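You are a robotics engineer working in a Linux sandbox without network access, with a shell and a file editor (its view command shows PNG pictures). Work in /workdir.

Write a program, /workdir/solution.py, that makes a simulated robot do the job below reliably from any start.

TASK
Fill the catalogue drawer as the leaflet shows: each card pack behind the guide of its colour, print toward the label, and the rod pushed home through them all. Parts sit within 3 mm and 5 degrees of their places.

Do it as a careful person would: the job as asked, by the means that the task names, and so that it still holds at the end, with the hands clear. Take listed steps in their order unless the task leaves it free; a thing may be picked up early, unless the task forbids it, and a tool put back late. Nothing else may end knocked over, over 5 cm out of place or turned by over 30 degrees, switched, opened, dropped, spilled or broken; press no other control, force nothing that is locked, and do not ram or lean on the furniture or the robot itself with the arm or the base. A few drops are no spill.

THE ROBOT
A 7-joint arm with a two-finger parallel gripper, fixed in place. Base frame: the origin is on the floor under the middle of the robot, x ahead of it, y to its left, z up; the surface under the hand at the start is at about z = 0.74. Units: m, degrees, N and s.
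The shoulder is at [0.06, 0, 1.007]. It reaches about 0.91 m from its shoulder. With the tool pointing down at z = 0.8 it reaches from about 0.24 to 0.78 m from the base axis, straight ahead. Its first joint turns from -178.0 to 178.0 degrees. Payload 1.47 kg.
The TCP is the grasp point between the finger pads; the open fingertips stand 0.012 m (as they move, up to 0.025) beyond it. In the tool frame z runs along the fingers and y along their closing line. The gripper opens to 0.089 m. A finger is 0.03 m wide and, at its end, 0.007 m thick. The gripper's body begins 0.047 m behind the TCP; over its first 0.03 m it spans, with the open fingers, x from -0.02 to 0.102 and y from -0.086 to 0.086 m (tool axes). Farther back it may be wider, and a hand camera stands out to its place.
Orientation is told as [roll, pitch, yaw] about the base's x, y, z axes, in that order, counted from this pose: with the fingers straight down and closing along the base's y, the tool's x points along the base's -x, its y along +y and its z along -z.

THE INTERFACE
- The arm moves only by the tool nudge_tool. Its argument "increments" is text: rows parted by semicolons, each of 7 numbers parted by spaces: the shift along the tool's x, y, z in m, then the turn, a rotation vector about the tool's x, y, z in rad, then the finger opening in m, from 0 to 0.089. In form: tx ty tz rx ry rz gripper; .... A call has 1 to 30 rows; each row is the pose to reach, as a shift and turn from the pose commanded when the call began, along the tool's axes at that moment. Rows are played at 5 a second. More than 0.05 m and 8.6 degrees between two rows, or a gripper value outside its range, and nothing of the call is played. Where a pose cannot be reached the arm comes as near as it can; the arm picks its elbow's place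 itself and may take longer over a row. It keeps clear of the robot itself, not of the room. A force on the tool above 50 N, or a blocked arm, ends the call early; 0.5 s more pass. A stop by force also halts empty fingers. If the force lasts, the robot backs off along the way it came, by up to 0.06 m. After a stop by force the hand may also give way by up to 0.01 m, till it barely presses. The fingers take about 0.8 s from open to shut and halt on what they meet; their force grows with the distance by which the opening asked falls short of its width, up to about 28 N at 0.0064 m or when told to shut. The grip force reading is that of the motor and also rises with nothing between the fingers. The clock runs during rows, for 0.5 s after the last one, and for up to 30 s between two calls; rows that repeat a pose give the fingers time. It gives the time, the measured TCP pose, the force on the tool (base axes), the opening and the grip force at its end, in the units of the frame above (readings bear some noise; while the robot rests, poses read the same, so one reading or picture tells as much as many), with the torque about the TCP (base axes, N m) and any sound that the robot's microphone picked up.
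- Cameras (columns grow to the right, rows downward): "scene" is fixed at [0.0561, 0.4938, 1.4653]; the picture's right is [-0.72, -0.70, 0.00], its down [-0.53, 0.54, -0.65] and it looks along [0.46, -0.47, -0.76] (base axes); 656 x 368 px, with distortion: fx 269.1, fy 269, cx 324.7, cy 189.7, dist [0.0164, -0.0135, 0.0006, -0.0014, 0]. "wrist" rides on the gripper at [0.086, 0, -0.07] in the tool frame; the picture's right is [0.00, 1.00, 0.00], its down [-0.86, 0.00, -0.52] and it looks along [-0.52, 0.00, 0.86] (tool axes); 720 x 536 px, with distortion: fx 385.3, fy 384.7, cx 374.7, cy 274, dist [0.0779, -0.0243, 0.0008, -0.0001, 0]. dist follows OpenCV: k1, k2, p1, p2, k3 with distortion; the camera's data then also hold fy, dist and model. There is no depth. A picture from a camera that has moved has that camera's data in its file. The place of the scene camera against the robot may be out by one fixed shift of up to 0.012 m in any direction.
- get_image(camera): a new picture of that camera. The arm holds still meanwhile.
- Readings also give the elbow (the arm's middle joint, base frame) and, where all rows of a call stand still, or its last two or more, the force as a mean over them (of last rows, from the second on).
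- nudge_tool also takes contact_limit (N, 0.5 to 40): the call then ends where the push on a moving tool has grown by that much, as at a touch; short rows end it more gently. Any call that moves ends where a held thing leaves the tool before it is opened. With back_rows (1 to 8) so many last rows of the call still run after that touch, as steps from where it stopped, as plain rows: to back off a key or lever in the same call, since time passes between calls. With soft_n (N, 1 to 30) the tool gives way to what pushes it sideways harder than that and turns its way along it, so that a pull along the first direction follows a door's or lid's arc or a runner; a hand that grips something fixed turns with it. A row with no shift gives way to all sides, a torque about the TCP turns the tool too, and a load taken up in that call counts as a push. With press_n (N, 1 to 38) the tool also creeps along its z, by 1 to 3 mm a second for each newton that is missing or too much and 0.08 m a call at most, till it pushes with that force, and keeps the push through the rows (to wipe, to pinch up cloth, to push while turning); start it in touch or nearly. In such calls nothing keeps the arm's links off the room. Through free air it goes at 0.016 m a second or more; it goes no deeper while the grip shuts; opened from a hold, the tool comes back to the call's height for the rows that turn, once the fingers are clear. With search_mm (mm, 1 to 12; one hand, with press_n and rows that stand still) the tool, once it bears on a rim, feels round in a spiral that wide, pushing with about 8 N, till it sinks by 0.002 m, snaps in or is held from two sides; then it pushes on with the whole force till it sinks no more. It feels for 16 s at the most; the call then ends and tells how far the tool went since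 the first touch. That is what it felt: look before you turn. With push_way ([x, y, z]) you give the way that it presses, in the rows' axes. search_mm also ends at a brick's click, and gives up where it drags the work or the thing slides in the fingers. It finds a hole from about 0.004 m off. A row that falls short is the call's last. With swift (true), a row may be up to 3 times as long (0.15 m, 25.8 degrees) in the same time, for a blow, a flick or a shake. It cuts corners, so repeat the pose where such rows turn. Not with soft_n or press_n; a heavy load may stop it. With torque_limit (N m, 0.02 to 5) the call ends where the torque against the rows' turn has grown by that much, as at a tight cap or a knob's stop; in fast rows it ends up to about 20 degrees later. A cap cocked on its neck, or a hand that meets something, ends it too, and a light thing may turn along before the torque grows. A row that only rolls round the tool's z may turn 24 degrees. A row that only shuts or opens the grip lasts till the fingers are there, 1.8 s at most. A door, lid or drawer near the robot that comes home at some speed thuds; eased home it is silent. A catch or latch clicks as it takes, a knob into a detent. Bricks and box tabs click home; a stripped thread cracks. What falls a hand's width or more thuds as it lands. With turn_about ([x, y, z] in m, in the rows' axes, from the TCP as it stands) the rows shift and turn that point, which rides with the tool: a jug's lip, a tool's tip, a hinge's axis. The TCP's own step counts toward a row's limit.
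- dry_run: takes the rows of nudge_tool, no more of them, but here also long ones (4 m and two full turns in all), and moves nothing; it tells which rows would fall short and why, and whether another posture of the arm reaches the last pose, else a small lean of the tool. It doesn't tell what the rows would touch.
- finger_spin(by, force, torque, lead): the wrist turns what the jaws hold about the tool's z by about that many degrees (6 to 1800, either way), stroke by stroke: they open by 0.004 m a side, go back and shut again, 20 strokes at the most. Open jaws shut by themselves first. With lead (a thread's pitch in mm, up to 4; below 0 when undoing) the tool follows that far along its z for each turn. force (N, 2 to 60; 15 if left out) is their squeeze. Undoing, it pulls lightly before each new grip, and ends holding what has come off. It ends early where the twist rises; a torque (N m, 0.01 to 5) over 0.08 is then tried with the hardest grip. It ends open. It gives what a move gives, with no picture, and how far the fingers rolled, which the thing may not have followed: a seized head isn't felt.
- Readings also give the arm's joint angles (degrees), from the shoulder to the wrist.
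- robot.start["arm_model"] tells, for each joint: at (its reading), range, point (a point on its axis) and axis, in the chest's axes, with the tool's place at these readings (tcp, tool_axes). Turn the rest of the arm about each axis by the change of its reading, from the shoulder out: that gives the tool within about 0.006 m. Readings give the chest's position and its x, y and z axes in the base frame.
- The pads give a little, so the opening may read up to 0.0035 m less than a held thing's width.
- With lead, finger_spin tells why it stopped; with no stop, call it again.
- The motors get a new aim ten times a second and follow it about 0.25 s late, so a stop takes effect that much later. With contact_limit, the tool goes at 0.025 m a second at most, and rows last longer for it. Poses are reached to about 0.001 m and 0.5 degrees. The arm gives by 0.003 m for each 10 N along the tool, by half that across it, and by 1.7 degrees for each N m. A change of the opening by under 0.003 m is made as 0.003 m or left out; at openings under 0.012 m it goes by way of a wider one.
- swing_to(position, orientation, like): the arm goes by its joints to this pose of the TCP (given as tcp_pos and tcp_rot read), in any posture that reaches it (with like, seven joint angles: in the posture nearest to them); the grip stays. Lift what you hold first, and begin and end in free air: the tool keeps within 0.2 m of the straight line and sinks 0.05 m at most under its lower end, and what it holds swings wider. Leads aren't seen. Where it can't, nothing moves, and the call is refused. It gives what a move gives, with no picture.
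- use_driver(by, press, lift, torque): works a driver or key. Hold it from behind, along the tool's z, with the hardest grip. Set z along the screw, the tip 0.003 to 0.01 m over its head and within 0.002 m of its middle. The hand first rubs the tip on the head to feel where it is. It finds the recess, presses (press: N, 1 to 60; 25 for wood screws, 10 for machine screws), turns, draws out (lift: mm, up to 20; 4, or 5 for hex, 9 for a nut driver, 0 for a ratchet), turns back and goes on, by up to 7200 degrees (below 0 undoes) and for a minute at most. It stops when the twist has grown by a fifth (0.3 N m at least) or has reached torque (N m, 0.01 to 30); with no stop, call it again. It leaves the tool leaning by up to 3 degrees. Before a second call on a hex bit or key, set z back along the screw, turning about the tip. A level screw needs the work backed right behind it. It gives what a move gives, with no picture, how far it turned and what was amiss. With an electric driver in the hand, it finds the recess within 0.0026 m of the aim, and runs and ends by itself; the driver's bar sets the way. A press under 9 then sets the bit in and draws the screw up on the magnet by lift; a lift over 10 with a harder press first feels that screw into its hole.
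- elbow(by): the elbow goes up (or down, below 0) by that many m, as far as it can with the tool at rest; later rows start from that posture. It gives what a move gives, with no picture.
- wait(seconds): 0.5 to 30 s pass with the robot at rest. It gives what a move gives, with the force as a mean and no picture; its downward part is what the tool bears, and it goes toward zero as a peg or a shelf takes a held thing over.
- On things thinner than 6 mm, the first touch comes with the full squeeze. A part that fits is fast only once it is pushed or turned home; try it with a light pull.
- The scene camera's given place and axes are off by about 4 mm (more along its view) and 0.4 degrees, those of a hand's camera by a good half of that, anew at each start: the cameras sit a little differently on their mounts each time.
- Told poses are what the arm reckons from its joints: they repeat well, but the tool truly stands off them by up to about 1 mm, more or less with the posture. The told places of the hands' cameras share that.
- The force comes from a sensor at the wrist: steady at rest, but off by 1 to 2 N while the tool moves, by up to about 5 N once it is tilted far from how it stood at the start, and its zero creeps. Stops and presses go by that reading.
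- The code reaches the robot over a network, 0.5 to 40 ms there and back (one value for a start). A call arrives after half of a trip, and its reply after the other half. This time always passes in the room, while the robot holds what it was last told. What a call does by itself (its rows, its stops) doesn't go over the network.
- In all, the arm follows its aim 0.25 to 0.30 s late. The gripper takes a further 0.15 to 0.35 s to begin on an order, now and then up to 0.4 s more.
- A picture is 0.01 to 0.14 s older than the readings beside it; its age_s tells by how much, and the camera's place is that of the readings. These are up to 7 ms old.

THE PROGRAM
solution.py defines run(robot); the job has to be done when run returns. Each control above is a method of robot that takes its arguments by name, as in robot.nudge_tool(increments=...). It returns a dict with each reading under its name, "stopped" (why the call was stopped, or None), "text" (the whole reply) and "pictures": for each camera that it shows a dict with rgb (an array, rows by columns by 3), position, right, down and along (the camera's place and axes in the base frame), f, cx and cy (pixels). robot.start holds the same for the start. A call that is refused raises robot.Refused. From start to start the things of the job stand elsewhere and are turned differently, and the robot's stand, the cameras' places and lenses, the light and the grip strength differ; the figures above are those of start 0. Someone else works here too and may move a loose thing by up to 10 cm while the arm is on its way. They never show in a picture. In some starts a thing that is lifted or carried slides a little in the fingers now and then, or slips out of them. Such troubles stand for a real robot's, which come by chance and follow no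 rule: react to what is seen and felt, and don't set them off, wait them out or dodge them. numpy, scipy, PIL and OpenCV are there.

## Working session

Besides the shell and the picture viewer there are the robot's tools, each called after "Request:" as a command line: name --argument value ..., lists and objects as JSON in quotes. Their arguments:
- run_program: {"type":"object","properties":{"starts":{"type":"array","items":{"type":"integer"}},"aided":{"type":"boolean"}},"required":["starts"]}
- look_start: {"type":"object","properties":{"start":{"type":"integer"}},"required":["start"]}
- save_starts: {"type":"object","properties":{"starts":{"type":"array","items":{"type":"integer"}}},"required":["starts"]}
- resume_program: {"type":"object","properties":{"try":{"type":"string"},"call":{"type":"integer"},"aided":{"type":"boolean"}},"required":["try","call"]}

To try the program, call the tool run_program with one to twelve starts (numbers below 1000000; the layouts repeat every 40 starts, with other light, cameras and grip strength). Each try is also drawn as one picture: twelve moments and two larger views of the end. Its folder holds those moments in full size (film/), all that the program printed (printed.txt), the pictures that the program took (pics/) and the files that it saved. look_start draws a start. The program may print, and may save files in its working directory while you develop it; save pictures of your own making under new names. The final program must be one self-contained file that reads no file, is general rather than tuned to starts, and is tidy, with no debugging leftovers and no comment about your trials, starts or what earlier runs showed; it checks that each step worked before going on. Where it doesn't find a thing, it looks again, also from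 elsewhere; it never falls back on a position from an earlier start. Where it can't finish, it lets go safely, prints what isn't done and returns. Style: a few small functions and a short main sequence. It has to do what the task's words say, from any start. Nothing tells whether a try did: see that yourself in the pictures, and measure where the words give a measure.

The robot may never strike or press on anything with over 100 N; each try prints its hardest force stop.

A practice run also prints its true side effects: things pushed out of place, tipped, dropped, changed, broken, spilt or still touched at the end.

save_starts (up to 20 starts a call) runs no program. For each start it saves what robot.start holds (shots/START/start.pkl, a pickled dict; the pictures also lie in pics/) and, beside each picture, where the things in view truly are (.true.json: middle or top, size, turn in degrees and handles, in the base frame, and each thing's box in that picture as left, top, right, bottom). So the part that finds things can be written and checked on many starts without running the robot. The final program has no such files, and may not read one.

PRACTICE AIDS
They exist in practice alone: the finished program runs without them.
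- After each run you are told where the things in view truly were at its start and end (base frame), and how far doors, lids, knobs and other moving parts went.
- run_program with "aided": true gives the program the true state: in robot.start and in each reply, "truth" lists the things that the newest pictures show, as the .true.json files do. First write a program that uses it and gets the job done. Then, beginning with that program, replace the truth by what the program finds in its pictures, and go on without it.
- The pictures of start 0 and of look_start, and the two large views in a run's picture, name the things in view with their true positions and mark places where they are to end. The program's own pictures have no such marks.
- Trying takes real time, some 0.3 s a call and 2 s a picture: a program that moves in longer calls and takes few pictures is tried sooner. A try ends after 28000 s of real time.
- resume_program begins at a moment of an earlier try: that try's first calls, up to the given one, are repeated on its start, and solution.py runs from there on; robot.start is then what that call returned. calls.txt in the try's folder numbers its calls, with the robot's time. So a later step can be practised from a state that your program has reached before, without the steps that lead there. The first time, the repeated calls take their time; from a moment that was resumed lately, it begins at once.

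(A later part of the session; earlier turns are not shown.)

```bash
cd /workdir/src; cat e_parts.py f_rod.py m_main.py
```

```text
from d_job import *


# ---------------------------------------------------------------- guides and packs

# How far below its top a part may be held. The fingers don't fit between two guides, so a pack falls by as much
# when it is let go, and the farther it falls, the more it jumps aside.
DEPTHS = {'follower': (24, 14), 'pack': (14, 9), 'guide': (36, 27, 19, 11, 2, 7, -6, -11)}


def place_of(name):
    """Where a part belongs, in the drawer's frame."""
    if name == 'follower':
        return pose(-126.5, 0, 14)
    colour, kind = name.split()
    return pose(SLOTS[list(TABS).index(colour)] - (15.5 if colour == 'white' else 16) * (kind == 'pack'), 0, 14)


def height_for(part):
    """How high the fingertips go with a part: one that lay loose may hang down from them."""
    return SWING if part.carrier is None else CARRY


def top_at(part, y):
    return max([part.size[2]] + [box[5] for box in part.boxes if box[2] < y < box[3]])


def from_above(tool):
    return tool[2, 2] < -0.15


def can_take(arm, desk, part, grip, width):
    tool = part.pose @ grip
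    return from_above(tool) and clear(tool, width + 4, desk.things, part) and \
        all(clear(backed(tool, distance), width + 10, desk.things) for distance in (0, 20, 45)) and \
        arm.reaches(tool, pose(z=TABLE + 70 - lowest(part.boxes, part.pose)) @ backed(tool, 60))


def ranked(options, effort, failures):
    """The options from easy to hard, shuffled a little after each failure so that it isn't just repeated."""
    random = np.random.default_rng(failures)
    return sorted(options, key=lambda option: effort(option) + random.uniform(0, 15 * failures))


def plan_grip(arm, desk, part):
    """The best pose of the tool on a part, and how far above its place the part has to be let go; or None."""
    (thickness, _, top), goal = part.size, desk.drawer.pose @ place_of(part.name)
    turns = {side: max(abs(heading_of(place @ fingertips(0, 0, 0, 90 * side, 0)) - azimuth(place))
                       for place in (part.pose, goal)) for side in (1, -1)}
    options = itertools.product((1, -1), (-50, -40, -30, -20, -15, -10, 0, 10, 15, 20, 30, 40, 50),
                                (0, -3, 3, -20, 20, -38, 38, -44, 44, -50, 50))

    def effort(option):
        side, lean, y = option
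        slant = 1 + (part.pose @ fingertips(0, 0, 0, 90 * side, lean))[2, 2]
        return abs(lean - 4) + abs(y) / 2 + max(turns[side] - 90, 0) / 2 + 100 * slant ** 2

    for depth, (side, lean, y) in itertools.product(DEPTHS[part.kind], ranked(options, effort, part.fumbles)):
        grip = fingertips(0, y, top - depth, 90 * side, lean)
        if top - depth > min(top_at(part, y - 15), top_at(part, y + 15)) - 7 or not from_above(part.pose @ grip):
            continue
        lifts = (z for z in range(37) if clear(pose(z=z) @ goal @ grip, thickness + 6, desk.things, part))
        if clear(pose(z=36) @ goal @ grip, thickness + 6, desk.things, part) and \
                can_take(arm, desk, part, grip, thickness) and \
                arm.reaches(goal @ grip, raised(goal @ grip, height_for(part))):
            return grip, next(lifts)
    return None


def see_in_stand(arm, desk, part, grip):
    """Looks at a part from over its grip. Tells whether it stands in its stand."""
    for _ in range(3):
        arm.opening = 89.0
        arm.travel(raised(part.pose @ grip, CARRY))
        view = arm.picture()
        if stands_still(arm, desk, part.carrier, view):
            quality = fit(part, [view], desk.things, (1.5, 1 * (part.kind != 'guide'), 0, 0, 1, 1), (4, 3, 2))
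            snap(part.name, arm, desk)  # dbg
            log('   part', round(quality, 2))  # dbg
            part.move_to(pose(*apply(part.pose, (0, 0, 60))[:2], TABLE + 6, yaw=yaw_of(part.pose)))
            return quality > 0.4
    return False


def fetch(arm, part, grip, width):
    """Takes a part and draws it out. Returns False if the hand meets something or doesn't get hold of the part."""
    log(part.name, 'grip', apply(grip, (0, 0, 25)), angles_of(grip), 't', arm.state['time_s'])  # dbg
    tool, opening = part.pose @ grip, width + 10
    arm.opening = opening
    arm.travel(backed(tool, 60), height_for(part))
    arm.move(backed(tool, -2 * (width > 70)), step=5, contact_limit=5)
    held = apart(arm.pose, tool) < 7 and arm.take(part, grip, width)
    if not held:
        part.fumbles += 1
        arm.grip(opening)
    arm.move(backed(arm.aim, 30), step=8)
    return held


def set_down(arm, desk, part, place):
    """Stands the held part at a place in the drawer's frame and draws the hand back."""
    tool = desk.drawer.pose @ place @ inv(part.place)
    arm.travel(arm.lifted(backed(tool, 50), SWING), SWING)
    arm.move(backed(tool, 50), backed(tool, -4), step=3, contact_limit=3)
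    log('SET DOWN', part.name, (arm.pose - tool)[:3, 3], arm.state['force'])  # dbg
    arm.grip(arm.held + 10)
    part.carrier, part.place = None, desk.drawer.pose @ place
    arm.move(arm.aim @ pose(z=-60), step=10)


def hold_at(desk, part, x=0.0, y=0.0, z=0.0, tilt=0.0):
    """The tool's pose with the held part off its place, its foot at height z and tilted about its leading corner."""
    half, x = part.boxes[0][3], place_of(part.name)[0, 3] + x
    return desk.drawer.pose @ pose(x, y + half, z, -tilt) @ pose(y=-half) @ inv(part.place)


def offset(desk, part):
    """Where a part is, from its place."""
    return inv(desk.drawer.pose @ place_of(part.name)) @ part.pose


def see_hold(desk, part, view):
    """Fits the held part to a picture, and tells whether it fits. Only a pack's top shows how it has slid."""
    held = part.place
    if part.kind == 'pack':
        shifts = [(0, y + 1.2 * roll, 0, roll) for roll in (0, -5, 5, -10, 10) for y in (0, -6, 6)]
        quality = best_fit(part, [view], desk.things, (1, 4, 3, 3, 0, 0.5), shifts, reaches=(12, 8, 4, 3))
        fits = quality > (0.6 if apart(held, part.place) < 2 else 0.7)
    else:
        fits = fit(part, [view], desk.things, (1.5, 0, 0, 0, 0, 0.4), reaches=(8, 5, 3, 2)) > 0.45
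    log('   hand', round(quality, 2) if part.kind == 'pack' else fits, (inv(held) @ part.place)[:3, 3], angles_of(inv(held) @ part.place))  # dbg
    if not fits:
        part.place = held
    return fits


def lower_guide(arm, desk, guide, bottom):
    """Sets one corner of the held guide into its groove, feels for the groove's end, and levels the guide."""
    at = functools.partial(hold_at, desk, guide)
    arm.move(at(0, -1.8, 105, 5), step=10)
    for x, touch in ((0, 1.5), (0.45, 2.5), (-0.45, 2.5)):
        if not arm.move(at(2 * x, -1.8, 68, 5), step=5, contact_limit=4):
            return
        if arm.move(at(2 * x, -1.8, 62, 5), at(x, -1.8, 58, 5), step=2, contact_limit=5) and \
                not arm.move(at(x, 4, 58, 5), step=0.8, contact_limit=touch):
            y = apply(offset(desk, guide), (0, 67, 0))[1] - 67
            log('   corner True', x, round(y, 1))  # dbg
            if abs(y) < 3 and arm.move(at(x, y + 1, 55, 4), at(x, y + 0.6, 49), step=2, contact_limit=8):
                arm.move(at(x, y + 0.3, bottom), step=5, contact_limit=8)
                return


def lower_block(arm, desk, part, bottom):
    """Lowers the follower, or a pack past its guide's label. If it lands on a side, tries a little beside that."""
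    at = functools.partial(hold_at, desk, part)
    aside, x = (0, 0, 0.8, -0.8)[part.misses % 4], 2 if part.name == 'follower' else 0.5
    arm.move(at(aside, 0, 112), step=10)
    if arm.move(at(aside, 0, 102), at(1.2, 0, 96), at(1.2, 0, 85), at(x, 0, 69), step=4, contact_limit=5):
        for y in (0, 2, -2, 4, -4):
            if arm.move(at(x, y, 68), at(x, y, 58), at(0, y, bottom), step=4, contact_limit=5):
                log('   beside', y)  # dbg
                return


def put(arm, desk, part, lift):
    """Puts the held part into its place. Returns False if it has slid in the fingers or catches."""
    for _ in range(4):
        arm.travel(arm.lifted(hold_at(desk, part), CARRY + 12))
        view = arm.picture()
        snap(part.name, arm, desk)  # dbg
        if stands_still(arm, desk, desk.drawer, view):
            break
    if see_hold(desk, part, view) or part.kind != 'pack':
        (lower_guide if part.kind == 'guide' else lower_block)(arm, desk, part, 14.5 + lift)
    log('   down', offset(desk, part)[:3, 3], angles_of(offset(desk, part)), arm.state['force'])  # dbg
    if offset(desk, part)[2, 3] > max(lift + 3, 25):
        return False
    arm.grip(part.size[0] + 6)
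    part.carrier, part.place = desk.drawer, place_of(part.name)
    arm.move(raised(arm.aim, 125), step=15)
    return True


def put_aside(arm, desk, part):
    """Stands the held part at the drawer's front, where it can be taken anew."""
    def effort(place):
        tool = desk.drawer.pose @ place @ inv(part.place)
        return not arm.reaches(tool, pose(z=50) @ tool), place[0, 0] < 0, -tool[:2, 2] @ tool[:2, 3]

    log('CAUGHT', part.name, offset(desk, part)[2, 3].round(1))  # dbg
    part.misses += 1
    arm.move(raised(arm.aim, 140), step=8)
    set_down(arm, desk, part, min(ASKEW if part.kind == 'guide' else (ON_FRONT, ON_FRONT @ pose(yaw=180)), key=effort))


def is_seated(arm, desk, part):
    """Looks at a part from the front, where its height shows."""
    place = place_of(part.name)
    arm.opening = 89.0
    arm.travel(pose(*45 * desk.drawer.pose[:3, 0]) @ raised(arm.aim, CARRY))
    view = arm.picture()
    stands_still(arm, desk, desk.drawer, view)
    quality = fit(part, [view], desk.things, (3, 2, 3, 1, 1, 1))
    snap(part.name, arm, desk)  # dbg
    shift = offset(desk, part)
    log('   placed', round(quality, 2), shift[:3, 3], angles_of(shift))  # dbg
    seated = quality > 0.5 and apart(place, part.place) < 2.8
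    part.place = place @ pose(*shift[:2, 3] * seated * (part.kind != 'guide'))
    return seated


def press_down(arm, desk, part):
    """Presses on a part near both its ends with the shut fingers. Tells whether it is at its full depth then."""
    gaps = []
    for y in (-45, 45, -45):
        tools = [part.pose @ fingertips(0, y, top_at(part, y) + 15 * np.sin(np.radians(lean)), heading, lean)
                 for lean in (0, 15, 30) for heading in (90, -90)]
        tool = next((tool for tool in tools if arm.reaches(tool, raised(tool, 150))), None)
        if tool is None:
            return False
        arm.opening = 0
        arm.travel(raised(tool, 150), 150)
        arm.move(pose(z=-3) @ tool, step=3, contact_limit=6)
        gaps.append((arm.pose - tool)[2, 3])
    log('PRESSED', part.name, np.round(gaps, 1))  # dbg
    arm.move(raised(arm.aim, 150), step=15)
    return np.abs(gaps[1:]).max() < 2.5
from e_parts import *


# ---------------------------------------------------------------- the rod

ROLLS = (0, 15, -15, 30, -30)
ON_REST = pose(4, 0, 32)


def rod_place(depth):
    """The rod's pose in the drawer's frame, with its tip that deep in the hole."""
    return pose(398 - depth, 0, 24)


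def rod_grip(roll, lean):
    return pose(roll=roll) @ fingertips(-70, 0, -10, 0, lean)


def rod_push(depth, roll, lean):
    """The tool's pose in the drawer's frame, with the shut fingers at the knob."""
    z, lean = (np.interp(depth, (130, 240), ends) for ends in ((-10, -7), (lean, -15)))
    return rod_place(depth) @ pose(roll=roll) @ fingertips(35.5, 0, z, 0, lean)


def plan_rod(arm, desk, yielding=(), give=32):
    """The hand's lean on the rod, and its roll about it to take it and to put it in; None if there is no way.

    The drawer is taken as filled, the stands as empty, and the yielding ones as shifted out of the way."""
    drawer = desk.drawer.pose
    stands = [Thing('stand', stand.boxes + np.array([1, -1, 1, -1, 0, 0]) * give * (stand in yielding), stand.pose)
              for stand in desk.stands]
    if any(thing.meets([(130, 440, -12, 12, 16, 16)], drawer, 9) for thing in (desk.rest, desk.leaflet, *stands)):
        return None
    things = [Thing('drawer', desk.drawer.solid + CONTENTS, drawer), desk.rest, desk.leaflet, *stands]

    def works(*tools):
        return all(clear(tool, 20, things) for tool in tools) and arm.reaches(raised(tools[0], 130), *tools)

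    for lean, roll in itertools.product((0, 20), ROLLS):
        if works(*(drawer @ rod_place(depth) @ rod_grip(roll, lean) for depth in (-25, 70, 150 - lean)),
                 drawer @ rod_push(135 - lean, roll, lean), drawer @ rod_push(272, roll, lean)):
            for first_roll in ROLLS:
                if works(desk.rod.pose @ rod_grip(first_roll, lean)):
                    return lean, first_roll, roll
    return None


def take_rod(arm, rod, grip, opening=20):
    """Takes the rod and lifts it a little. Returns False if the hand doesn't get hold of it."""
    tool = rod.pose @ grip
    arm.opening = opening
    arm.travel(raised(pose(z=35) @ tool, 130), 130)
    arm.move(backed(tool, 35), step=10)
    if arm.move(tool, step=5, contact_limit=5) and arm.take(rod, grip, 4.8):
        arm.move(pose(z=30) @ arm.aim, step=8)
        return True
    rod.fumbles += 1
    arm.grip(opening)
    return False


def insert_rod(arm, desk, lean, turn):
    """Puts the held rod so far in that it carries itself, and lets it go. Returns that depth; 0 if the rod catches.

    The hand rises a little on the way, so that the tip bears down: a pack that it lifted would be dragged along."""
    rod = desk.rod

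    def at(depth, z=0.0):
        return desk.drawer.pose @ pose(z=z) @ rod_place(depth) @ pose(roll=turn) @ inv(rod.place)

    arm.travel(at(-25, 110), 130)
    if arm.move(at(-25, 30), step=12) and arm.move(at(-25), at(-8), step=4, contact_limit=4):
        if arm.move(at(20), step=2, contact_limit=4):
            arm.move(at(90, 2), at(150 - lean, 3), step=4, contact_limit=6)
    tip = apply(inv(desk.drawer.pose) @ rod.pose, (-272, 0, 0))
    log('   rod in', tip, arm.state['force'], arm.state['ft_torque'])  # dbg
    if 126 - tip[0] < 100:
        arm.move(at(-25), at(-25, 30), step=6)
        return 0
    arm.grip(16)
    rod.hand_over(desk.drawer)
    arm.move(raised(arm.aim, 70), step=10)
    return 126 - tip[0]


def put_back(arm, desk):
    """Lays the held rod on its rest again."""
    tool = desk.rest.pose @ ON_REST @ inv(desk.rod.place)
    arm.travel(pose(z=60) @ tool)
    arm.move(tool, step=3, contact_limit=4)
    log('ROD back', (arm.pose - tool)[2, 3].round(1))  # dbg
    arm.grip(20)
    desk.rod.carrier, desk.rod.place = desk.rest, ON_REST


def push_rod(arm, desk, depth, lean, roll):
    """Pushes on the knob until the rod is home."""
    def at(depth):
        return desk.drawer.pose @ rod_push(depth, roll, lean)

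    arm.opening = 0
    arm.move(raised(at(depth - 15), 70), step=20)
    arm.move(at(depth - 15), step=8)
    arm.move(at(150), at(240), at(266), step=4, contact_limit=8)
    arm.move(at(277), step=1, contact_limit=4)
    depth = 433.5 - apply(inv(desk.drawer.pose) @ arm.pose, (0, 0, 25))[0]
    log('   pushed', round(depth, 1), arm.state['force'])  # dbg
    arm.aim = arm.pose
    arm.move(at(depth - 20), step=8)
    arm.move(raised(arm.aim, 130), step=20)
    if depth < 270:
        raise Failed('the rod is not home')
from h_lost import *


# ---------------------------------------------------------------- the job

def let_go(arm, opening=0):
    """Lowers what the fingers hold until it bears on something, opens them, and lifts the hand clear."""
    with contextlib.suppress(Dropped):
        if arm.held:
            arm.move(pose(z=TABLE + 20 - arm.aim[2, 3]) @ arm.aim, step=5, contact_limit=3)
    arm.grip(min(max(arm.width + 10, opening), 89))
    arm.move(arm.lifted(arm.aim, SWING), step=15)


def covered(place, things, margin=0):
    """Tells whether something lies in or over a part's place."""
    return any(thing.meets([(0, 0, -60, 60, 0.2, 150)], place, margin) for thing in things)


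def hems_in(arm, desk, other, part, margin):
    """Tells whether another part stands close to a loose one, and can be taken out of its stand."""
    return other.carrier in desk.stands and other.meets(part.boxes, part.pose, margin) and \
        not covered(other.pose, [part], -3) and plan_grip(arm, desk, other) is not None


def move_in(arm, desk, part, grip, lift):
    """One attempt to bring a part from where it is to its place."""
    height = height_for(part) + 12
    if (part.carrier is None or see_in_stand(arm, desk, part, grip)) and fetch(arm, part, grip, part.size[0]):
        arm.travel(arm.lifted(hold_at(desk, part), height), height)
        if not put(arm, desk, part, lift):
            put_aside(arm, desk, part)


def fill_in(arm, desk, part):
    """Puts a part into the drawer and checks it; after a mishap, looks where it is and goes on from there.

    Returns False if the part has to wait until its neighbours are out of the way."""
    nudged_at = []
    for attempt in range(12):
        if covered(desk.drawer.pose @ place_of(part.name), desk.without(part)):
            break
        if attempt or part.carrier is None:
            locate(arm, desk, part)
        shift = offset(desk, part)
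        try:
            if np.linalg.norm(shift[:3, 3]) < 12 and np.trace(shift[:3, :3]) > 2.9:
                part.carrier, part.place = desk.drawer, place_of(part.name)
            elif plan := plan_grip(arm, desk, part):
                move_in(arm, desk, part, *plan)
            elif part.carrier:
                break
            elif not turn_up(arm, desk, part):
                stuck = any(apart(part.pose, place) < 4 for place in nudged_at)
                sure = nudged_at or any(hems_in(arm, desk, other, part, 25) for other in desk.things)
                if stuck or not nudge(arm, desk, part, slides(arm, desk, part, sure)):
                    break
                nudged_at.append(part.pose)
        except Failed as failure:
            log('FAILED', failure)  # dbg
            if part.carrier is arm:
                part.hand_over(None)
            let_go(arm, part.size[0] + 14)
        if part.carrier is desk.drawer and (is_seated(arm, desk, part) or press_down(arm, desk, part)):
            return True
    log('WAIT', part.name)  # dbg
    return False


def fill_in_next(arm, desk, parts):
    """Puts in the first of the parts, or else another, above all one that is in its way. Returns that part."""
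    first, *others = parts
    if fill_in(arm, desk, first):
        return first
    others.sort(key=lambda other: apart(other.pose, first.pose) if hems_in(arm, desk, other, first, 90) else np.inf)
    for part in others[:-1] + [first, first] + others[-1:]:
        if fill_in(arm, desk, part):
            return part
    raise Failed(f'the {first.name} cannot be taken as it lies')


def thread_rod(arm, desk):
    """Puts the rod through the filled drawer. If it catches or falls, begins again from its rest."""
    for _ in range(8):
        try:
            if desk.rod.carrier is None or not see_rod(arm, desk):
                recover_rod(arm, desk)
                continue
            plan = plan_rod(arm, desk) or plan_rod(arm, desk, desk.stands, give=3)
            log('rod plan', plan)  # dbg
            if plan is None:
                push_aside(arm, desk)
                continue
            lean, first_roll, roll = plan
            if take_rod(arm, desk.rod, rod_grip(first_roll, lean)):
                if depth := insert_rod(arm, desk, lean, roll - first_roll):
                    return push_rod(arm, desk, depth, lean, roll)
                put_back(arm, desk)
        except Failed as failure:
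            log('FAILED', failure)  # dbg
            if desk.rod.carrier is desk.drawer:
                raise
            desk.rod.hand_over(None)
            let_go(arm, 20)
    raise Failed('the rod does not go in')


def run(robot):
    arm = Arm(robot)
    to_do = ['follower', *(f'{colour} {kind}' for colour in TABS for kind in ('guide', 'pack'))]
    try:
        desk = find_everything(arm)
        snap('survey', arm, desk)  # dbg
        make_room(arm, desk)
        while to_do:
            to_do.remove(fill_in_next(arm, desk, [desk.part(name) for name in to_do]).name)
        thread_rod(arm, desk)
        print('The drawer is filled and the rod is home.')
    except (Failed, robot.Refused) as failure:
        print(f'Stopped, as {failure}. Not in place:', ', '.join(to_do + ['rod']))
        snap('failed', arm, desk)  # dbg
        arm.picture(); robot.get_image(camera='scene')  # dbg
    let_go(arm)
```

```bash
cd /workdir/src; cat g_room.py h_lost.py
```

```text
from f_rod import *


# ---------------------------------------------------------------- making room

def handles(desk, thing):
    """Where the fingers can hold the empty drawer or a filled stand: each what they hold, their opening and pose."""
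    if thing is desk.drawer:
        return [(thing, 30, fingertips(22, y, 34, heading, lean))
                for lean in (0, 15, -15) for y in (68.5, -68.5) for heading in (0, 180)]
    return [(part, part.size[0] + 14, part.place @ fingertips(0, 0, 40, heading, lean))
            for lean in (0, 15) for part in thing.load(desk.things) for heading in (90, -90)]


def drag(arm, desk, thing, goal):
    """Brings the drawer or a stand to a place nearby, and looks where it has come to stand."""
    if not all(stands_still(arm, desk, thing, view) for view in arm.look(apply(thing.pose, (0, 0, 60)))):
        return

    def effort(handle):
        tool = thing.pose @ handle[2]
        return np.hypot(*tool[:2, 3]) + abs(heading_of(tool) - azimuth(tool)) + 3000 * tool[2, 2]

    for held, opening, grip in sorted(handles(desk, thing), key=effort):
        if clear(thing.pose @ grip, opening, desk.things, held) and \
                arm.reaches(*(raised(place @ grip, z) for z in (0, 130) for place in (thing.pose, goal))):
            break
    else:
        raise Failed(f'the {thing.name} cannot be shifted')
    log('drag', thing.name, held.name, (inv(thing.pose) @ goal)[:2, 3], round(yaw_of(inv(thing.pose) @ goal)), angles_of(grip))  # dbg
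    lift = pose(z=12 * (held is thing))
    arm.opening = opening
    arm.travel(raised(thing.pose @ grip, 120))
    if arm.move(thing.pose @ grip, step=5, contact_limit=5):
        arm.grip(0)
        with contextlib.suppress(Dropped):
            if arm.held and arm.move(lift @ arm.aim, lift @ goal @ grip, goal @ grip, step=4):
                thing.move_to(goal)
        log('   dragged', arm.state['force'], arm.state['ft_torque'])  # dbg
        arm.grip(opening)
    arm.move(raised(arm.aim, 120), step=15)
    find_again(arm, desk, thing)


def nearest_place(desk, thing, home, suits):
    """The free place for a thing, nearest to its home, that suits with a little to spare; None if there is none."""
    start = thing.pose
    others = [other for other in (desk.drawer, desk.rest, desk.rod, desk.leaflet, *desk.stands) if other is not thing]
    moves = sorted((move for move in itertools.product(range(-40, 41, 10), range(-40, 41, 10), range(-26, 27, 2))
                    if np.hypot(*move[:2]) < 43), key=lambda move: np.hypot(*move[:2]) + 2 * abs(move[2]))

    def fits(place):
        thing.move_to(place)
        good = not any(other.meets(thing.solid, place, 6) for other in others) and suits()
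        thing.move_to(start)
        return good

    return next((home @ pose(x, y, yaw=turn) for x, y, turn in moves
                 if all(fits(home @ pose(x, y + error, yaw=turn)) for error in (3, -3))), None)


def arrange(arm, desk, thing, *wishes):
    """Shifts a thing a little, if need be, so that the first of the wishes holds that can be met."""
    home, slack = thing.pose, np.eye(4)
    for _ in range(5):
        for suits in wishes:
            if suits():
                return
            goal = nearest_place(desk, thing, home, suits)
            if goal is not None:
                drag(arm, desk, thing, goal @ slack)
                slack = inv(thing.pose) @ goal @ slack if apart(thing.pose, goal @ slack) < 10 else np.eye(4)
                break
        else:
            break
    raise Failed(f'there is no good place for the {thing.name}')


def make_room(arm, desk):
    """Sees to it that all parts and their places are within reach, and that the rod has a free way."""
    def within_reach(places, lean):
        grips = [fingertips(0, -lean * side, 50, 90 * side, lean) for side in (1, -1)]
        return any(arm.reaches(*(raised(place @ grip, CARRY) for place in places)) for grip in grips)

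    def drawer_suits(yielding):
        return lambda: plan_rod(arm, desk, yielding) and all(
            within_reach([desk.drawer.pose @ place_of(name)], 10) for name in ('follower', 'red guide'))

    def stand_suits(stand, yielding):
        return lambda: plan_rod(arm, desk, yielding) and all(
            any(within_reach([part.pose, desk.drawer.pose @ place_of(part.name)], lean) for lean in (10, 0, 20, 30))
            for part in stand.load(desk.things))

    arrange(arm, desk, desk.drawer, drawer_suits(()), drawer_suits(desk.stands))
    for number, stand in enumerate(desk.stands):
        arrange(arm, desk, stand, stand_suits(stand, desk.stands[number + 1:]))


def push_aside(arm, desk):
    """Pushes the emptied stand that is nearest to the rod's way a little farther from it."""
    drawer, corners = desk.drawer.pose, []
    for stand in desk.stands:
        frame = inv(drawer) @ stand.pose
        side = np.sign(frame[1, 3])
        corners += [(side * y, side, x, stand) for x, y, _ in apply(frame, outline(stand.boxes)[0]) if 190 < x < 470]
    if not corners:
        raise Failed('the rod has no free way in')
    distance, side, x, stand = min(corners, key=lambda corner: corner[0])
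    start, end = (drawer @ fingertips(x, side * (distance + y), 10, 0, -10) for y in (-22, 3))
    log('PUSH ASIDE', stand.name, distance, x)  # dbg
    if distance > 45 or not clear(start, 0, desk.things):
        raise Failed('the rod has no free way in')
    arm.opening = 0
    arm.travel(raised(start, 60))
    if arm.move(start, step=5, contact_limit=4):
        arm.move(end, step=3, contact_limit=12)
    arm.move(start, raised(start, 130), step=10)
    find_again(arm, desk, stand)
from g_room import *

# ---------------------------------------------------------------- parts that have fallen or slid

RAYS = lattice(np.arange(-200, 200) / 200, np.arange(-150, 150) / 200, 1)[:, :, 0]


def evidence(view, part, things):
    """For each of the rays: how far it runs free, and whether it meets the part's colour (1), another (-1), or
    one that a known thing explains (0)."""
    rays, frames = RAYS[::2, ::2], [inv(thing.pose) @ view.pose for thing in things]
    depths = [(TABLE - view.pose[2, 3]) / np.minimum(rays @ view.pose[2, :3], -0.01)] + \
        [ranges(thing.solid, frame[:3, 3], rays @ frame[:3, :3].T) for thing, frame in zip(things, frames)]
    depth, owner = (np.kron(nearest(depths, 0), np.ones((2, 2))) for nearest in (np.min, np.argmin))
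    cast = np.mean([thing.colour / PACKS[thing.name] for thing in things if thing.name in PACKS], 0)
    pixels, own = view.pixels(RAYS), np.log(np.add(IN_THE_OPEN[part.name], 5))
    shade, free = np.log(view.sample(pixels) / cast + 5), view.sample(pixels, view.free) > 0
    light, tint = shade.mean(2), own - own.mean()
    error = shade - np.clip(shade @ tint / (tint @ tint), 0.9, 1.6)[..., None] * tint
    match = np.exp(-error.var(2) / 0.03 ** 2 / 2)
    dark = np.full(free.shape, own.mean() - 0.4 - 3 * np.linalg.norm(tint))
    for region in (free & (owner == number) for number in np.unique(owner[free])):
        if np.percentile(match[region], 30) > 0.4:
            dark[region] = np.percentile(light[region], 60) + 0.05
    return depth, free * (match * (1 + np.clip((light - dark) / 0.12, 0, 1)) - 1 - 0.1 * (part.kind == 'pack'))


def sights_of(part, views, things):
    return [(view, evidence(view, part, [thing for thing in things if thing is not part])) for view in views]


def votes(sight, points):
    """What the evidence of one view says about points in the camera's frame."""
    cells = np.clip(200 * points[..., :2] / points[..., 2:] + (200.5, 150.5), 0, (399, 299)).astype(int)
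    depth, vote = (image[cells[..., 0], cells[..., 1]] for image in sight)
    return vote * (points[..., 2] < depth + 3)


def mean_votes(sights, points):
    return np.mean([votes(sight, apply(inv(view.pose), points)) for view, sight in sights], 0)


def coverage(size, view, sight, turns, places):
    """How much of the part's colour a box covers in a view, for many turns and places of its middle."""
    steps = [(np.arange(count) + 0.5) * side / count - side / 2 for side, count in zip(size, size // 12 + 1)]
    axes, middles, total = view.pose[:3, :3].T @ turns.as_matrix(), apply(inv(view.pose), places), 0
    for axis in range(3):
        face, facing = cloud(*(0 if i == axis else steps[i] for i in range(3))), (axes[..., axis] * middles).sum(1)
        centres = middles - axes[..., axis] * np.sign(facing)[:, None] * size[axis] / 2
        total += votes(sight, face @ axes.transpose(0, 2, 1) + centres[:, None]).mean(1) * np.abs(facing) / size[axis]
    return total * size[0] * 300 ** 2 / middles[:, 2] ** 3 * (middles[:, 2] > 120)


def spread_out(points, turns, places):
    return points @ turns.as_matrix().swapaxes(-1, -2) + places[..., None, :]


def sunk(part, things, turns, places):
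    """The share of a part that would lie inside the table, the drawer or a pack, for turns and places of its middle."""
    points = spread_out(cloud(0, (-0.46, -0.15, 0.15, 0.46), (-0.46, 0, 0.46)) * part.size, turns, places)
    within = [inside(np.add(thing.boxes[:5], (2.5, -2.5, 2.5, -2.5, -3, -2.5)), apply(inv(thing.pose), points))
              for thing in things if thing is not part and thing.name in ('drawer', *PACKS)]
    return np.any([points[..., 2] < TABLE - 3, *within], 0).mean(-1)


def resting_poses(part, sights, place):
    """For each way in which a part can rest on the table, the pose of its middle near a place that covers best."""
    options = cloud(range(-60, 61, 5), range(-60, 61, 5), range(0, 180, 10))
    for way, side in zip((pose(pitch=90), pose(roll=90), pose()), part.size):
        turns = Rotation.from_rotvec(options * (0, 0, 1), degrees=True) * turn_of(way)
        places = options * (1, 1, 0) + (*place[:2], TABLE + side / 2)
        best = np.argmax(sum(coverage(part.size, *sight, turns, places) for sight in sights))
        yield placed(places[best], turns[best])


def likely_poses(part, views, things, point):
    """The poses of a part's middle near a point that cover its colour best, found by a swarm of guesses."""
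    sights, random = sights_of(part, views, things), np.random.default_rng(0)
    places = (*point[:2], TABLE) + random.uniform((-220, -220, 0), (220, 220, 170), (250000, 3))
    weights = np.maximum(mean_votes(sights, places), 0.02) ** 3
    places, turns = random.choice(places, 3000, p=weights / weights.sum()), Rotation.random(3000, random)
    scores = np.full(3000, -np.inf)
    for spread, count in zip(np.geomspace(25, 0.7, 200), np.geomspace(3000, 30, 200).astype(int)):
        noise = random.normal(size=(len(scores), 6)) * (random.random((len(scores), 6)) < 0.6)
        noise *= spread * np.exp(random.uniform(-1.5, 0.3, (len(scores), 1)))
        trial = turns * Rotation.from_rotvec(1.5 * noise[:, 3:], degrees=True), places + turns.apply(noise[:, :3])
        gained = np.mean([coverage(part.size, *sight, *trial) for sight in sights], 0)
        gained -= 0.3 * sunk(part, things, *trial) + abs(trial[1][:, 2] - TABLE) / 1500 * (part.kind == 'pack')
        keep = np.argsort(-np.maximum(scores, gained))[:count]
        keep += len(scores) * (gained > scores)[keep]
        turns, places = Rotation.concatenate([turns, trial[0]])[keep], np.vstack([places, trial[1]])[keep]
        scores = np.r_[scores, gained][keep]
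    resting = resting_poses(part, sights, places[0]) if part.kind == 'pack' else ()
    return [*map(placed, places[::8], turns[::8]), *resting], scores[0]


def marks_agree(part, views, things):
    """How well the views show the part's hole, and its title or tab, where they should be."""
    found = []
    for view, side in itertools.product(views, (1, -1)):
        points = apply(part.pose, cloud(side * (part.size[0] / 2 + 0.2), (-9, -1.2, 1.2, 9), 10))
        if view.sees(points, things).all():
            left, *middle, right = view.sample(view.project(points))
            found.append(min(np.linalg.norm(middle - (left + right) / 2, axis=1).min() / 0.1, 2) - 1)
        if part.kind == 'pack':
            found += [side * np.sign(contrast - 0.04) for contrast in print_contrast(part, side, [view], things)]
    return np.sum(found) / (len(found) + 1) + (2 * tab_shows(part, 0, views, things) if part.kind == 'guide' else 0)


def fit_loose(part, views, desk, point):
    """Finds a part that may lie any way. Its marks and its last pose tell apart the half turns that look alike."""
    before, middle, body = part.pose, pose(z=part.size[2] / 2), Thing('body', part.boxes[:1], pose())
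    guesses, cover = likely_poses(part, views, desk.things, point)

    def best_of(guesses):
        fits = []
        for guess in guesses:
            body.place = guess @ inv(middle)
            quality = fit(body, views, desk.without(part) + [body], (6, 6, 6, 5, 5, 5), (10, 6, 4, 3, 2))
            place = body.place @ middle
            fits.append((quality * 0.1 ** sunk(part, desk.things, turn_of(place), place[:3, 3]), place))
        return max(fits, key=lambda result: result[0])

    def agreement(place):
        part.move_to(place)
        return marks_agree(part, views, desk.things) + np.trace(before[:3, :3].T @ place[:3, :3]) / 4

    _, best = best_of(guesses + [before @ middle])
    quality, best = best_of(best @ pose(*step) for step in np.vstack([np.zeros(6), 8 * np.eye(6), -8 * np.eye(6)]))
    quality, in_place = quality * (cover > 0.02), best_of([desk.drawer.pose @ place_of(part.name) @ middle])
    if in_place[0] > max(quality + 0.2, 0.78):
        quality, best = in_place
    if abs(best[2, 0]) > 0.998 and abs(best[2, 3] - TABLE - part.size[0] / 2) < 2.5:
        best = pose(*best[:2, 3], TABLE + part.size[0] / 2, 0, 90, yaw_of(best @ pose(yaw=90)) - 90)
    half_turns = pose(), pose(roll=180), pose(pitch=180), pose(yaw=180)
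    part.move_to(max((best @ turn @ inv(middle) for turn in half_turns), key=agreement))
    log('LOCATED', part.name, round(quality, 2), round(cover, 2), part.pose[:3, 3], angles_of(part.pose))  # dbg
    return quality


def rod_shows(sights, turns, places):
    """The share of the rod's knob and shaft that the views show, for many turns and places."""
    points = np.vstack([cloud((2, 10, 18), (-5, 5), (-5, 5)), cloud(range(-260, 0, 16), (-1.2, 1.2), (-1.2, 1.2))])
    return (1 + mean_votes(sights, spread_out(points, turns, places)).mean(1)) / 2


def fit_loose_rod(rod, views, desk, point):
    """Tries pairs of points that have the rod's colour in all views, one for its knob and one on its shaft."""
    sights, level = sights_of(rod, views, desk.things), range(-240, 240, 3)
    places = (*point[:2], TABLE) + cloud(level, level, range(2, 130, 3))
    weights = np.maximum(mean_votes(sights, places), 0.02) ** 4
    knobs, others = np.random.default_rng(0).choice(places, (2, 20000), p=weights / weights.sum())
    x, y, z = (knobs - others).T
    turns = Rotation.from_euler('yz', np.column_stack([np.arctan2(-z, np.hypot(x, y)), np.arctan2(y, x)]))
    places = knobs - turns.apply((10, 0, 0))
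    shares = rod_shows(sights, turns, places) * ((places - turns.apply((272, 0, 0)))[:, 2] > TABLE)
    best = (shares > shares.max() - 0.03) & ((turns * turns[shares.argmax()].inv()).magnitude() < 0.1)
    rod.move_to(placed(places[best].mean(0), turns[best].mean()))
    log('LOCATED rod', round(shares.max(), 2), 0, rod.pose[:3, 3], angles_of(rod.pose))  # dbg
    return shares.max()


def fit_neighbours(desk, part, views):
    """Finds anew the things round a loose part, as they may have been pushed."""
    for thing in (desk.drawer, desk.rest, *desk.stands):
        if thing.meets(part.boxes, part.pose, 60):
            before = thing.pose
            fits = [(0.5, before), (best_fit(thing, views, desk.things) + 0.03, thing.pose),
                    (search_near(thing, views, desk.things, before), thing.pose)]
            thing.move_to(max(fits, key=lambda result: result[0])[1])
            if apart(before, thing.pose) > 2.5: log('AGAIN near', thing.name, (inv(before) @ thing.pose)[:2, 3])  # dbg


def locate(arm, desk, part):
    """Looks for a part from four sides, round where it was last and then round where it seems to be."""
    part.hand_over(None)
    last, point = part.pose, np.r_[part.middle[:2], TABLE + 50]
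    fit_part = fit_loose_rod if part is desk.rod else fit_loose
    for turn in (90, 70, 110, 50):
        sides = ((-turn, 30), (0, 30), (0, -20), (turn, 30))
        views = [view for heading, slant in sides
                 for view in arm.look(point, azimuth(pose(*point)) + heading, 340, slant)]
        part.move_to(last)
        quality = fit_part(part, views, desk, point) if len(views) > 1 else 0
        if quality > 0.4:
            fit_neighbours(desk, part, views)
        snap('located', arm, desk)  # dbg
        if quality > (0.55 if np.linalg.norm((part.middle - point)[:2]) < 80 else 0.85):
            return
        if quality > 0.3:
            point[:2] = part.middle[:2]
    raise Failed(f'the {part.name} has fallen and was not found again')


def loose_grips(part):
    """Grips on a part from all sides, on its faces and on its long edges: each with its width and how poor it is."""
    thickness, _, top = part.size
    for side, y in itertools.product((90, -90), (0, -25, 25, -48, 48) + (-66, 66) * (part.kind == 'guide')):
        for z, lean in itertools.product((17, top / 2, top - 17, top_at(part, y) - 3), range(-180, 180, 15)):
            yield fingertips(0, y, z, side, lean) @ pose(z=10), thickness, abs(y) / 2 + max(z - 58, 0)
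        if any(tab[2] - 18 < y < tab[3] + 18 for tab in part.boxes[1:]):
            continue
        for face, lean, sink in itertools.product((90, -90), range(-45, 46, 15), (14, 10, 6, 3, 2, 1)):
            tips = fingertips(0, y, 15 * abs(np.sin(np.radians(lean))) - sink, side, lean) @ pose(z=shortening(top))
            yield pose(z=top / 2, pitch=face) @ tips, top, abs(y) / 2 + 40 - 2 * sink


@contextlib.contextmanager
def supposing(part, place):
    """Takes a part to be at a place, for planning."""
    before = part.place
    part.move_to(place)
    yield
    part.place = before


def stances(desk, part):
    """The free ways in which a part can stand or lie at the drawer's front, each with how poor it is."""
    thickness, length, top = part.size
    on_end = [pose(z=length / 2, roll=turn) @ pose(z=-top / 2) for turn in (90, -90)]
    flat = [pose(z=thickness / 2, pitch=turn) @ pose(z=-top / 2) for turn in (90, -90)]
    places = [(ON_FRONT @ pose(yaw=yaw) @ way, min(yaw % 180, -yaw % 180) / 4) for yaw in range(0, 360, 45)
              for way in (flat if part.kind == 'guide' else flat + on_end + [pose()])]
    if part.kind == 'guide':
        places += [(base @ pose(yaw=yaw) @ way, 40 * rank)
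                   for rank, base in enumerate(AGAINST_FRONT) for yaw in (0, 180) for way in on_end]
    return [(place, poor) for place, poor in places if not any(
        other.meets(part.boxes, desk.drawer.pose @ place, 0.5) for other in desk.drawer.load(desk.things))]


def good_stances(arm, desk, part):
    """The stances from which a part can be put in."""
    def serves(stance):
        with supposing(part, desk.drawer.pose @ stance[0]):
            return plan_grip(arm, desk, part)

    return list(filter(serves, stances(desk, part)))


def transfers(arm, desk, part, ways):
    """The ways to bring a part to one of the stances, best first: each a grip, its width and the stance."""
    def effort(option):
        (grip, _, poor_grip), (place, poor_stance) = option
        return poor_grip + poor_stance + sum(60 * tool[2, 2] + max(abs(heading_of(tool) - azimuth(tool)) - 90, 0) / 4
                                             for tool in (part.pose @ grip, desk.drawer.pose @ place @ grip))

    grips, served = [grip for grip in loose_grips(part) if can_take(arm, desk, part, *grip[:2])], set()
    for (grip, width, _), (place, _) in ranked(itertools.product(grips, ways), effort, part.fumbles):
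        tool = desk.drawer.pose @ place @ grip
        if id(place) not in served and from_above(tool) and clear(tool, width + 10, desk.without(part)) and \
                arm.reaches(tool, raised(tool, SWING)):
            served.add(id(place))
            yield grip, width, place


def plan_turn(arm, desk, part, good):
    """The transfer of a part that lies awkwardly to a good stance, or else to one that leads to such; or None."""
    def leads_on(transfer):
        with supposing(part, desk.drawer.pose @ transfer[2]):
            return any(transfers(arm, desk, part, good))

    detours = filter(leads_on, transfers(arm, desk, part, stances(desk, part)))
    return next(itertools.chain(transfers(arm, desk, part, good), detours), None)


def turn_up(arm, desk, part):
    """Takes a part that can't be put in as it lies, and stands it at the drawer's front. False if there is no way."""
    for view in arm.look(apply(desk.drawer.pose, (60, 0, 60))):
        stands_still(arm, desk, desk.drawer, view)
    plan = plan_turn(arm, desk, part, good_stances(arm, desk, part))
    if plan:
        grip, width, place = plan
        log('REGRASP', width, angles_of(part.pose @ grip), angles_of(place))  # dbg
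        if fetch(arm, part, grip, width):
            set_down(arm, desk, part, place)
    return plan is not None


def slides(arm, desk, part, sure):
    """The free, level shifts after which a part can be taken; then, unless they have to be sure, all others."""
    def meetings(shift, margin):
        return sum(thing.meets(part.boxes, pose(*step[:2], 14) @ lies, margin)
                   for thing in close for step in np.linspace(shift / 12, shift, 12)) / 3

    def helps(shift):
        with supposing(part, pose(*shift) @ lies):
            return plan_turn(arm, desk, part, good)

    lies, good = part.pose, good_stances(arm, desk, part)
    close = [thing for thing in desk.without(part) if thing.meets(part.boxes, lies, 160)]
    shifts = (apply(pose(yaw=yaw_of(lies @ pose(yaw=90)) + turn), (distance, 0, 0))
              for distance in (45, 90, 140) for turn in range(0, 360, 30))
    limit = min(desk.depth_on_table(part.middle), 10)
    shifts = ranked([shift for shift in shifts if desk.depth_on_table(part.middle + shift) > limit],
                    lambda shift: 10 * meetings(shift, -2) + meetings(shift, 15), part.nudges)
    yield from (shift for shift in shifts if not meetings(shift, -2) and helps(0.85 * shift) and helps(shift))
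    yield from () if sure else shifts


def nudge(arm, desk, part, shifts):
    """Draws a part by one of the shifts, with the shut fingertips on its upper face. False if there is no way."""
    upper = np.argmax(np.abs(part.pose[2, :3]))
    face = np.eye(3)[upper] * np.sign(part.pose[2, upper]) * part.size / 2
    point = apply(part.pose, face + (0, 0, part.size[2] / 2))
    tools = [fingertips(*point + (0, 0, 8), azimuth(part.pose) + turn, lean)
             for lean in (0, 12) for turn in sorted(range(-135, 136, 15), key=abs)]
    for shift, tool in ((shift, tool) for shift in shifts for tool in tools):
        path = [pose(*share * shift) @ tool for share in (0, 0.5, 1)]
        if all(clear(place, 0, desk.without(part)) and arm.reaches(place, raised(place, 160)) for place in path):
            log('NUDGE', part.name, point, shift, angles_of(tool))  # dbg
            arm.opening, part.nudges = 0, part.nudges + 1
            arm.travel(pose(z=20) @ tool)
            if not arm.move(pose(z=-20) @ tool, step=3, contact_limit=2):
                arm.move(pose(*shift) @ arm.aim, step=2, press_n=5, push_way=(-tool[2, :3]).tolist())
                log('   nudged', (arm.pose - path[2])[:3, 3], arm.state['force'], arm.state['text'].splitlines()[-1])  # dbg
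            arm.aim = arm.pose
            arm.move(pose(z=40) @ arm.aim, step=10)
            return True
    return False


def see_rod(arm, desk):
    """Looks at the drawer's front, and then at the rod. Tells whether it lies on its rest."""
    rod, drawer = desk.rod, desk.drawer
    for _ in range(3):
        for view in arm.look(apply(drawer.pose, (90, 0, 60)), heading_of(drawer.pose @ rod_grip(0, 0)), 260, slant=20):
            stands_still(arm, desk, drawer, view)
        snap('front', arm, desk)  # dbg
        for view in arm.look(apply(rod.pose, (-100, 0, 0)), heading_of(rod.pose @ rod_grip(0, 0)), distance=260):
            if stands_still(arm, desk, desk.rest, view):
                place, shifts = desk.rest.pose @ ON_REST, cloud(range(-14, 40), 0, 0)
                shares = rod_shows(sights_of(rod, [view], desk.things), turn_of(place), apply(place, shifts))
                rod.place, quality = ON_REST @ pose(*shifts[shares.argmax()]), shares.max()
                fit(rod, [view], desk.things, (0, 1, 0, 0, 0, 0.5))
                log('rod seen', round(quality, 2), rod.place[:3, 3], 't', arm.state['time_s'])  # dbg
                snap('rod', arm, desk)  # dbg
                return quality > 0.6
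    return False


def recover_rod(arm, desk):
    """One attempt to bring the rod from where it has fallen back to its rest."""
    def effort(option):
        x, depth, roll, heading, lean, opening = option
        return abs(x + 90) / 3 - 3 * depth + abs(roll) + abs(lean) + heading / 10 - 3 * opening

    rod = desk.rod
    locate(arm, desk, rod)
    options = itertools.product(range(-30, -200, -20), (10, 6, 4, 2), ROLLS, (0, 180), (0, 15, -15), (20, 11))
    for x, depth, roll, heading, lean, opening in ranked(options, effort, rod.fumbles):
        grip = pose(roll=roll) @ fingertips(x, 0, -depth, heading, lean)
        if all(clear(tool, opening, desk.without(rod)) and arm.reaches(tool, raised(tool, 160))
               for tool in (rod.pose @ grip, backed(rod.pose @ grip, 35), desk.rest.pose @ ON_REST @ grip)):
            log('ROD grip', x, depth, roll, heading, lean, opening)  # dbg
            if take_rod(arm, rod, grip, opening):
                put_back(arm, desk)
            return
    raise Failed('the rod cannot be taken as it lies')
```

```bash
cd /workdir; for s in 257 259 264 269 255 260; do echo == $s; grep -A9 "^green pack grip" runs/055_start$s/log.txt | cut -c1-200 | head -14; done
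```

```text
== 257
green pack grip [ 0.  0. 61.] [180.   0.  90.] t 676.9
   gripped 24.0 27.9 [0.0, 0.2, -0.1]
   drawer 0.8 [-0.2 -0.2] 0.1
   hand 0.78 [-0.   0.5  0.3] [ 0.2  0.  -0. ]
   beside 0
   down [-0.6 -0.3 35.7] [-0.1  0.2 -0. ] [0.4, 0.0, -1.6]
  swing True [-2.1, 27.3, -20.9, 85.0, 9.9, 69.7, -24.6] [-18.2  27.7   0.   82.4  -0.1  70.2 -18.6]
   drawer 0.74 [-0.2  0.2] -0.0
   placed 0.97 [-1.9 -0.3 -0.1] [ 0.1 -0.4  0.2]
   guide stand 0.55 [-0.   0.3] 0.0
== 259
green pack grip [ 0.  0. 61.] [180.   0.  90.] t 946.7
   gripped 24.1 28.6 [-1.0, -0.2, -0.9]
   drawer 0.78 [0.2 0.1] -0.2
   hand 0.66 [-0.2  0.1  1.2] [-0.  0. -0.]
   beside 0
   down [-1.3  0.8 34.9] [ 0.1  0.5 -0. ] [-0.7, 0.3, -2.3]
   drawer 0.65 [-0.1  0.1] 0.1
   placed 0.96 [-1.6  0.2 -0.4] [-0.2 -0.3 -0.2]
  swing True [-18.2, 32.5, -27.9, 79.2, 15.7, 72.6, -13.7] [-38.3  31.    0.   77.4   0.   71.7  -4.4]
   guide stand 0.55 [-0.6 -0.1] -0.0
== 264
green pack grip [ 0.  0. 61.] [180.   0.  90.] t 712.5
  swing True [20.3, 1.5, 25.3, 118.2, -0.8, 60.6, 44.8] [ 45.3   2.7   0.  116.6   0.   60.6  44.2]
   gripped 24.1 27.9 [0.3, -0.5, 0.7]
   drawer 0.86 [0.  0.2] 0.0
   hand 0.8 [-0.   0.4 -0.6] [0.1 0.  0. ]
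   beside 0
   down [-0.3 -0.3 35.7] [ 0.1 -0.1  0.1] [0.2, -0.4, -1.0]
   drawer 0.8 [ 0.  -0.1] -0.0
   placed 0.96 [-1.5 -0.8 -0.8] [-0.1 -0.5 -0.4]
   guide stand 0.57 [-0.1  0.5] -0.3
== 269
green pack grip [ 0.  0. 61.] [180.   0. -90.] t 618.5
   gripped 24.1 23.6 [0.1, 0.2, 0.4]
   drawer 0.75 [ 0.1 -0. ] 0.0
   hand 0.9 [-0.1  0.1  0.7] [-0.1  0.  -0.1]
   beside 0
   down [ 0.2  0.  35.5] [ 0.   0.2 -0. ] [-0.2, 0.6, -1.3]
   drawer 0.7 [-0.  -0.1] -0.1
   placed 0.92 [-1.6  0.1  0.6] [-0.3 -0.1  0.5]
  swing True [-7.1, 14.5, -36.4, 104.8, 9.8, 63.9, 134.0] [-40.   13.3   0.  103.1  -0.   63.5 141.1]
   guide stand 0.65 [0.  0.1] -0.1
== 255
green pack grip [ 0.  0. 61.] [180.   0.  90.] t 708.3
   gripped 24.0 27.5 [0.2, -0.2, 0.4]
  swing True [20.2, 5.4, -25.5, 112.0, 2.6, 63.3, -7.3] [ -4.4   6.3   0.  110.2  -0.   63.6  -5.5]
   drawer 0.83 [ 0.3 -0.2] 0.1
   hand 0.93 [ 0.2 -0.3  0.6] [ 0.3  0.  -0.1]
   beside 0
   down [ 0.5  0.3 35.5] [ 0.1 -0.   0. ] [0.4, -0.4, -2.0]
   drawer 0.74 [-0.2  0. ] -0.0
   placed 0.99 [ 1.9  0.  -0.2] [-0.1  0.2  0.2]
  swing True [-27.8, 10.1, -20.3, 108.2, 4.0, 62.5, -76.8] [-46.7  10.9   0.  106.4   0.   62.7 -73.7]
== 260
green pack grip [ 0.  0. 61.] [180.   0.  90.] t 571.2
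   gripped 24.0 20.1 [-1.0, -0.5, 0.1]
   drawer 0.79 [0.6 0.3] -0.1
   hand 0.9 [0.2 0.4 0.6] [ 0.1 -0.  -0. ]
   beside 0
   down [ 0.6  0.1 35.3] [ 0.  -0.1 -0. ] [-0.6, -0.5, -1.4]
  swing True [2.7, 17.9, -21.2, 98.1, 6.8, 65.5, -32.5] [-15.8  18.4   0.   96.   -0.1  65.7 -27.8]
   drawer 0.7 [-0.4 -0.2] 0.0
   placed 0.99 [ 2.  -0.3 -0.1] [-0.2  0.2  0.1]
   guide stand 0.63 [-0.3 -0.2] -0.1
```

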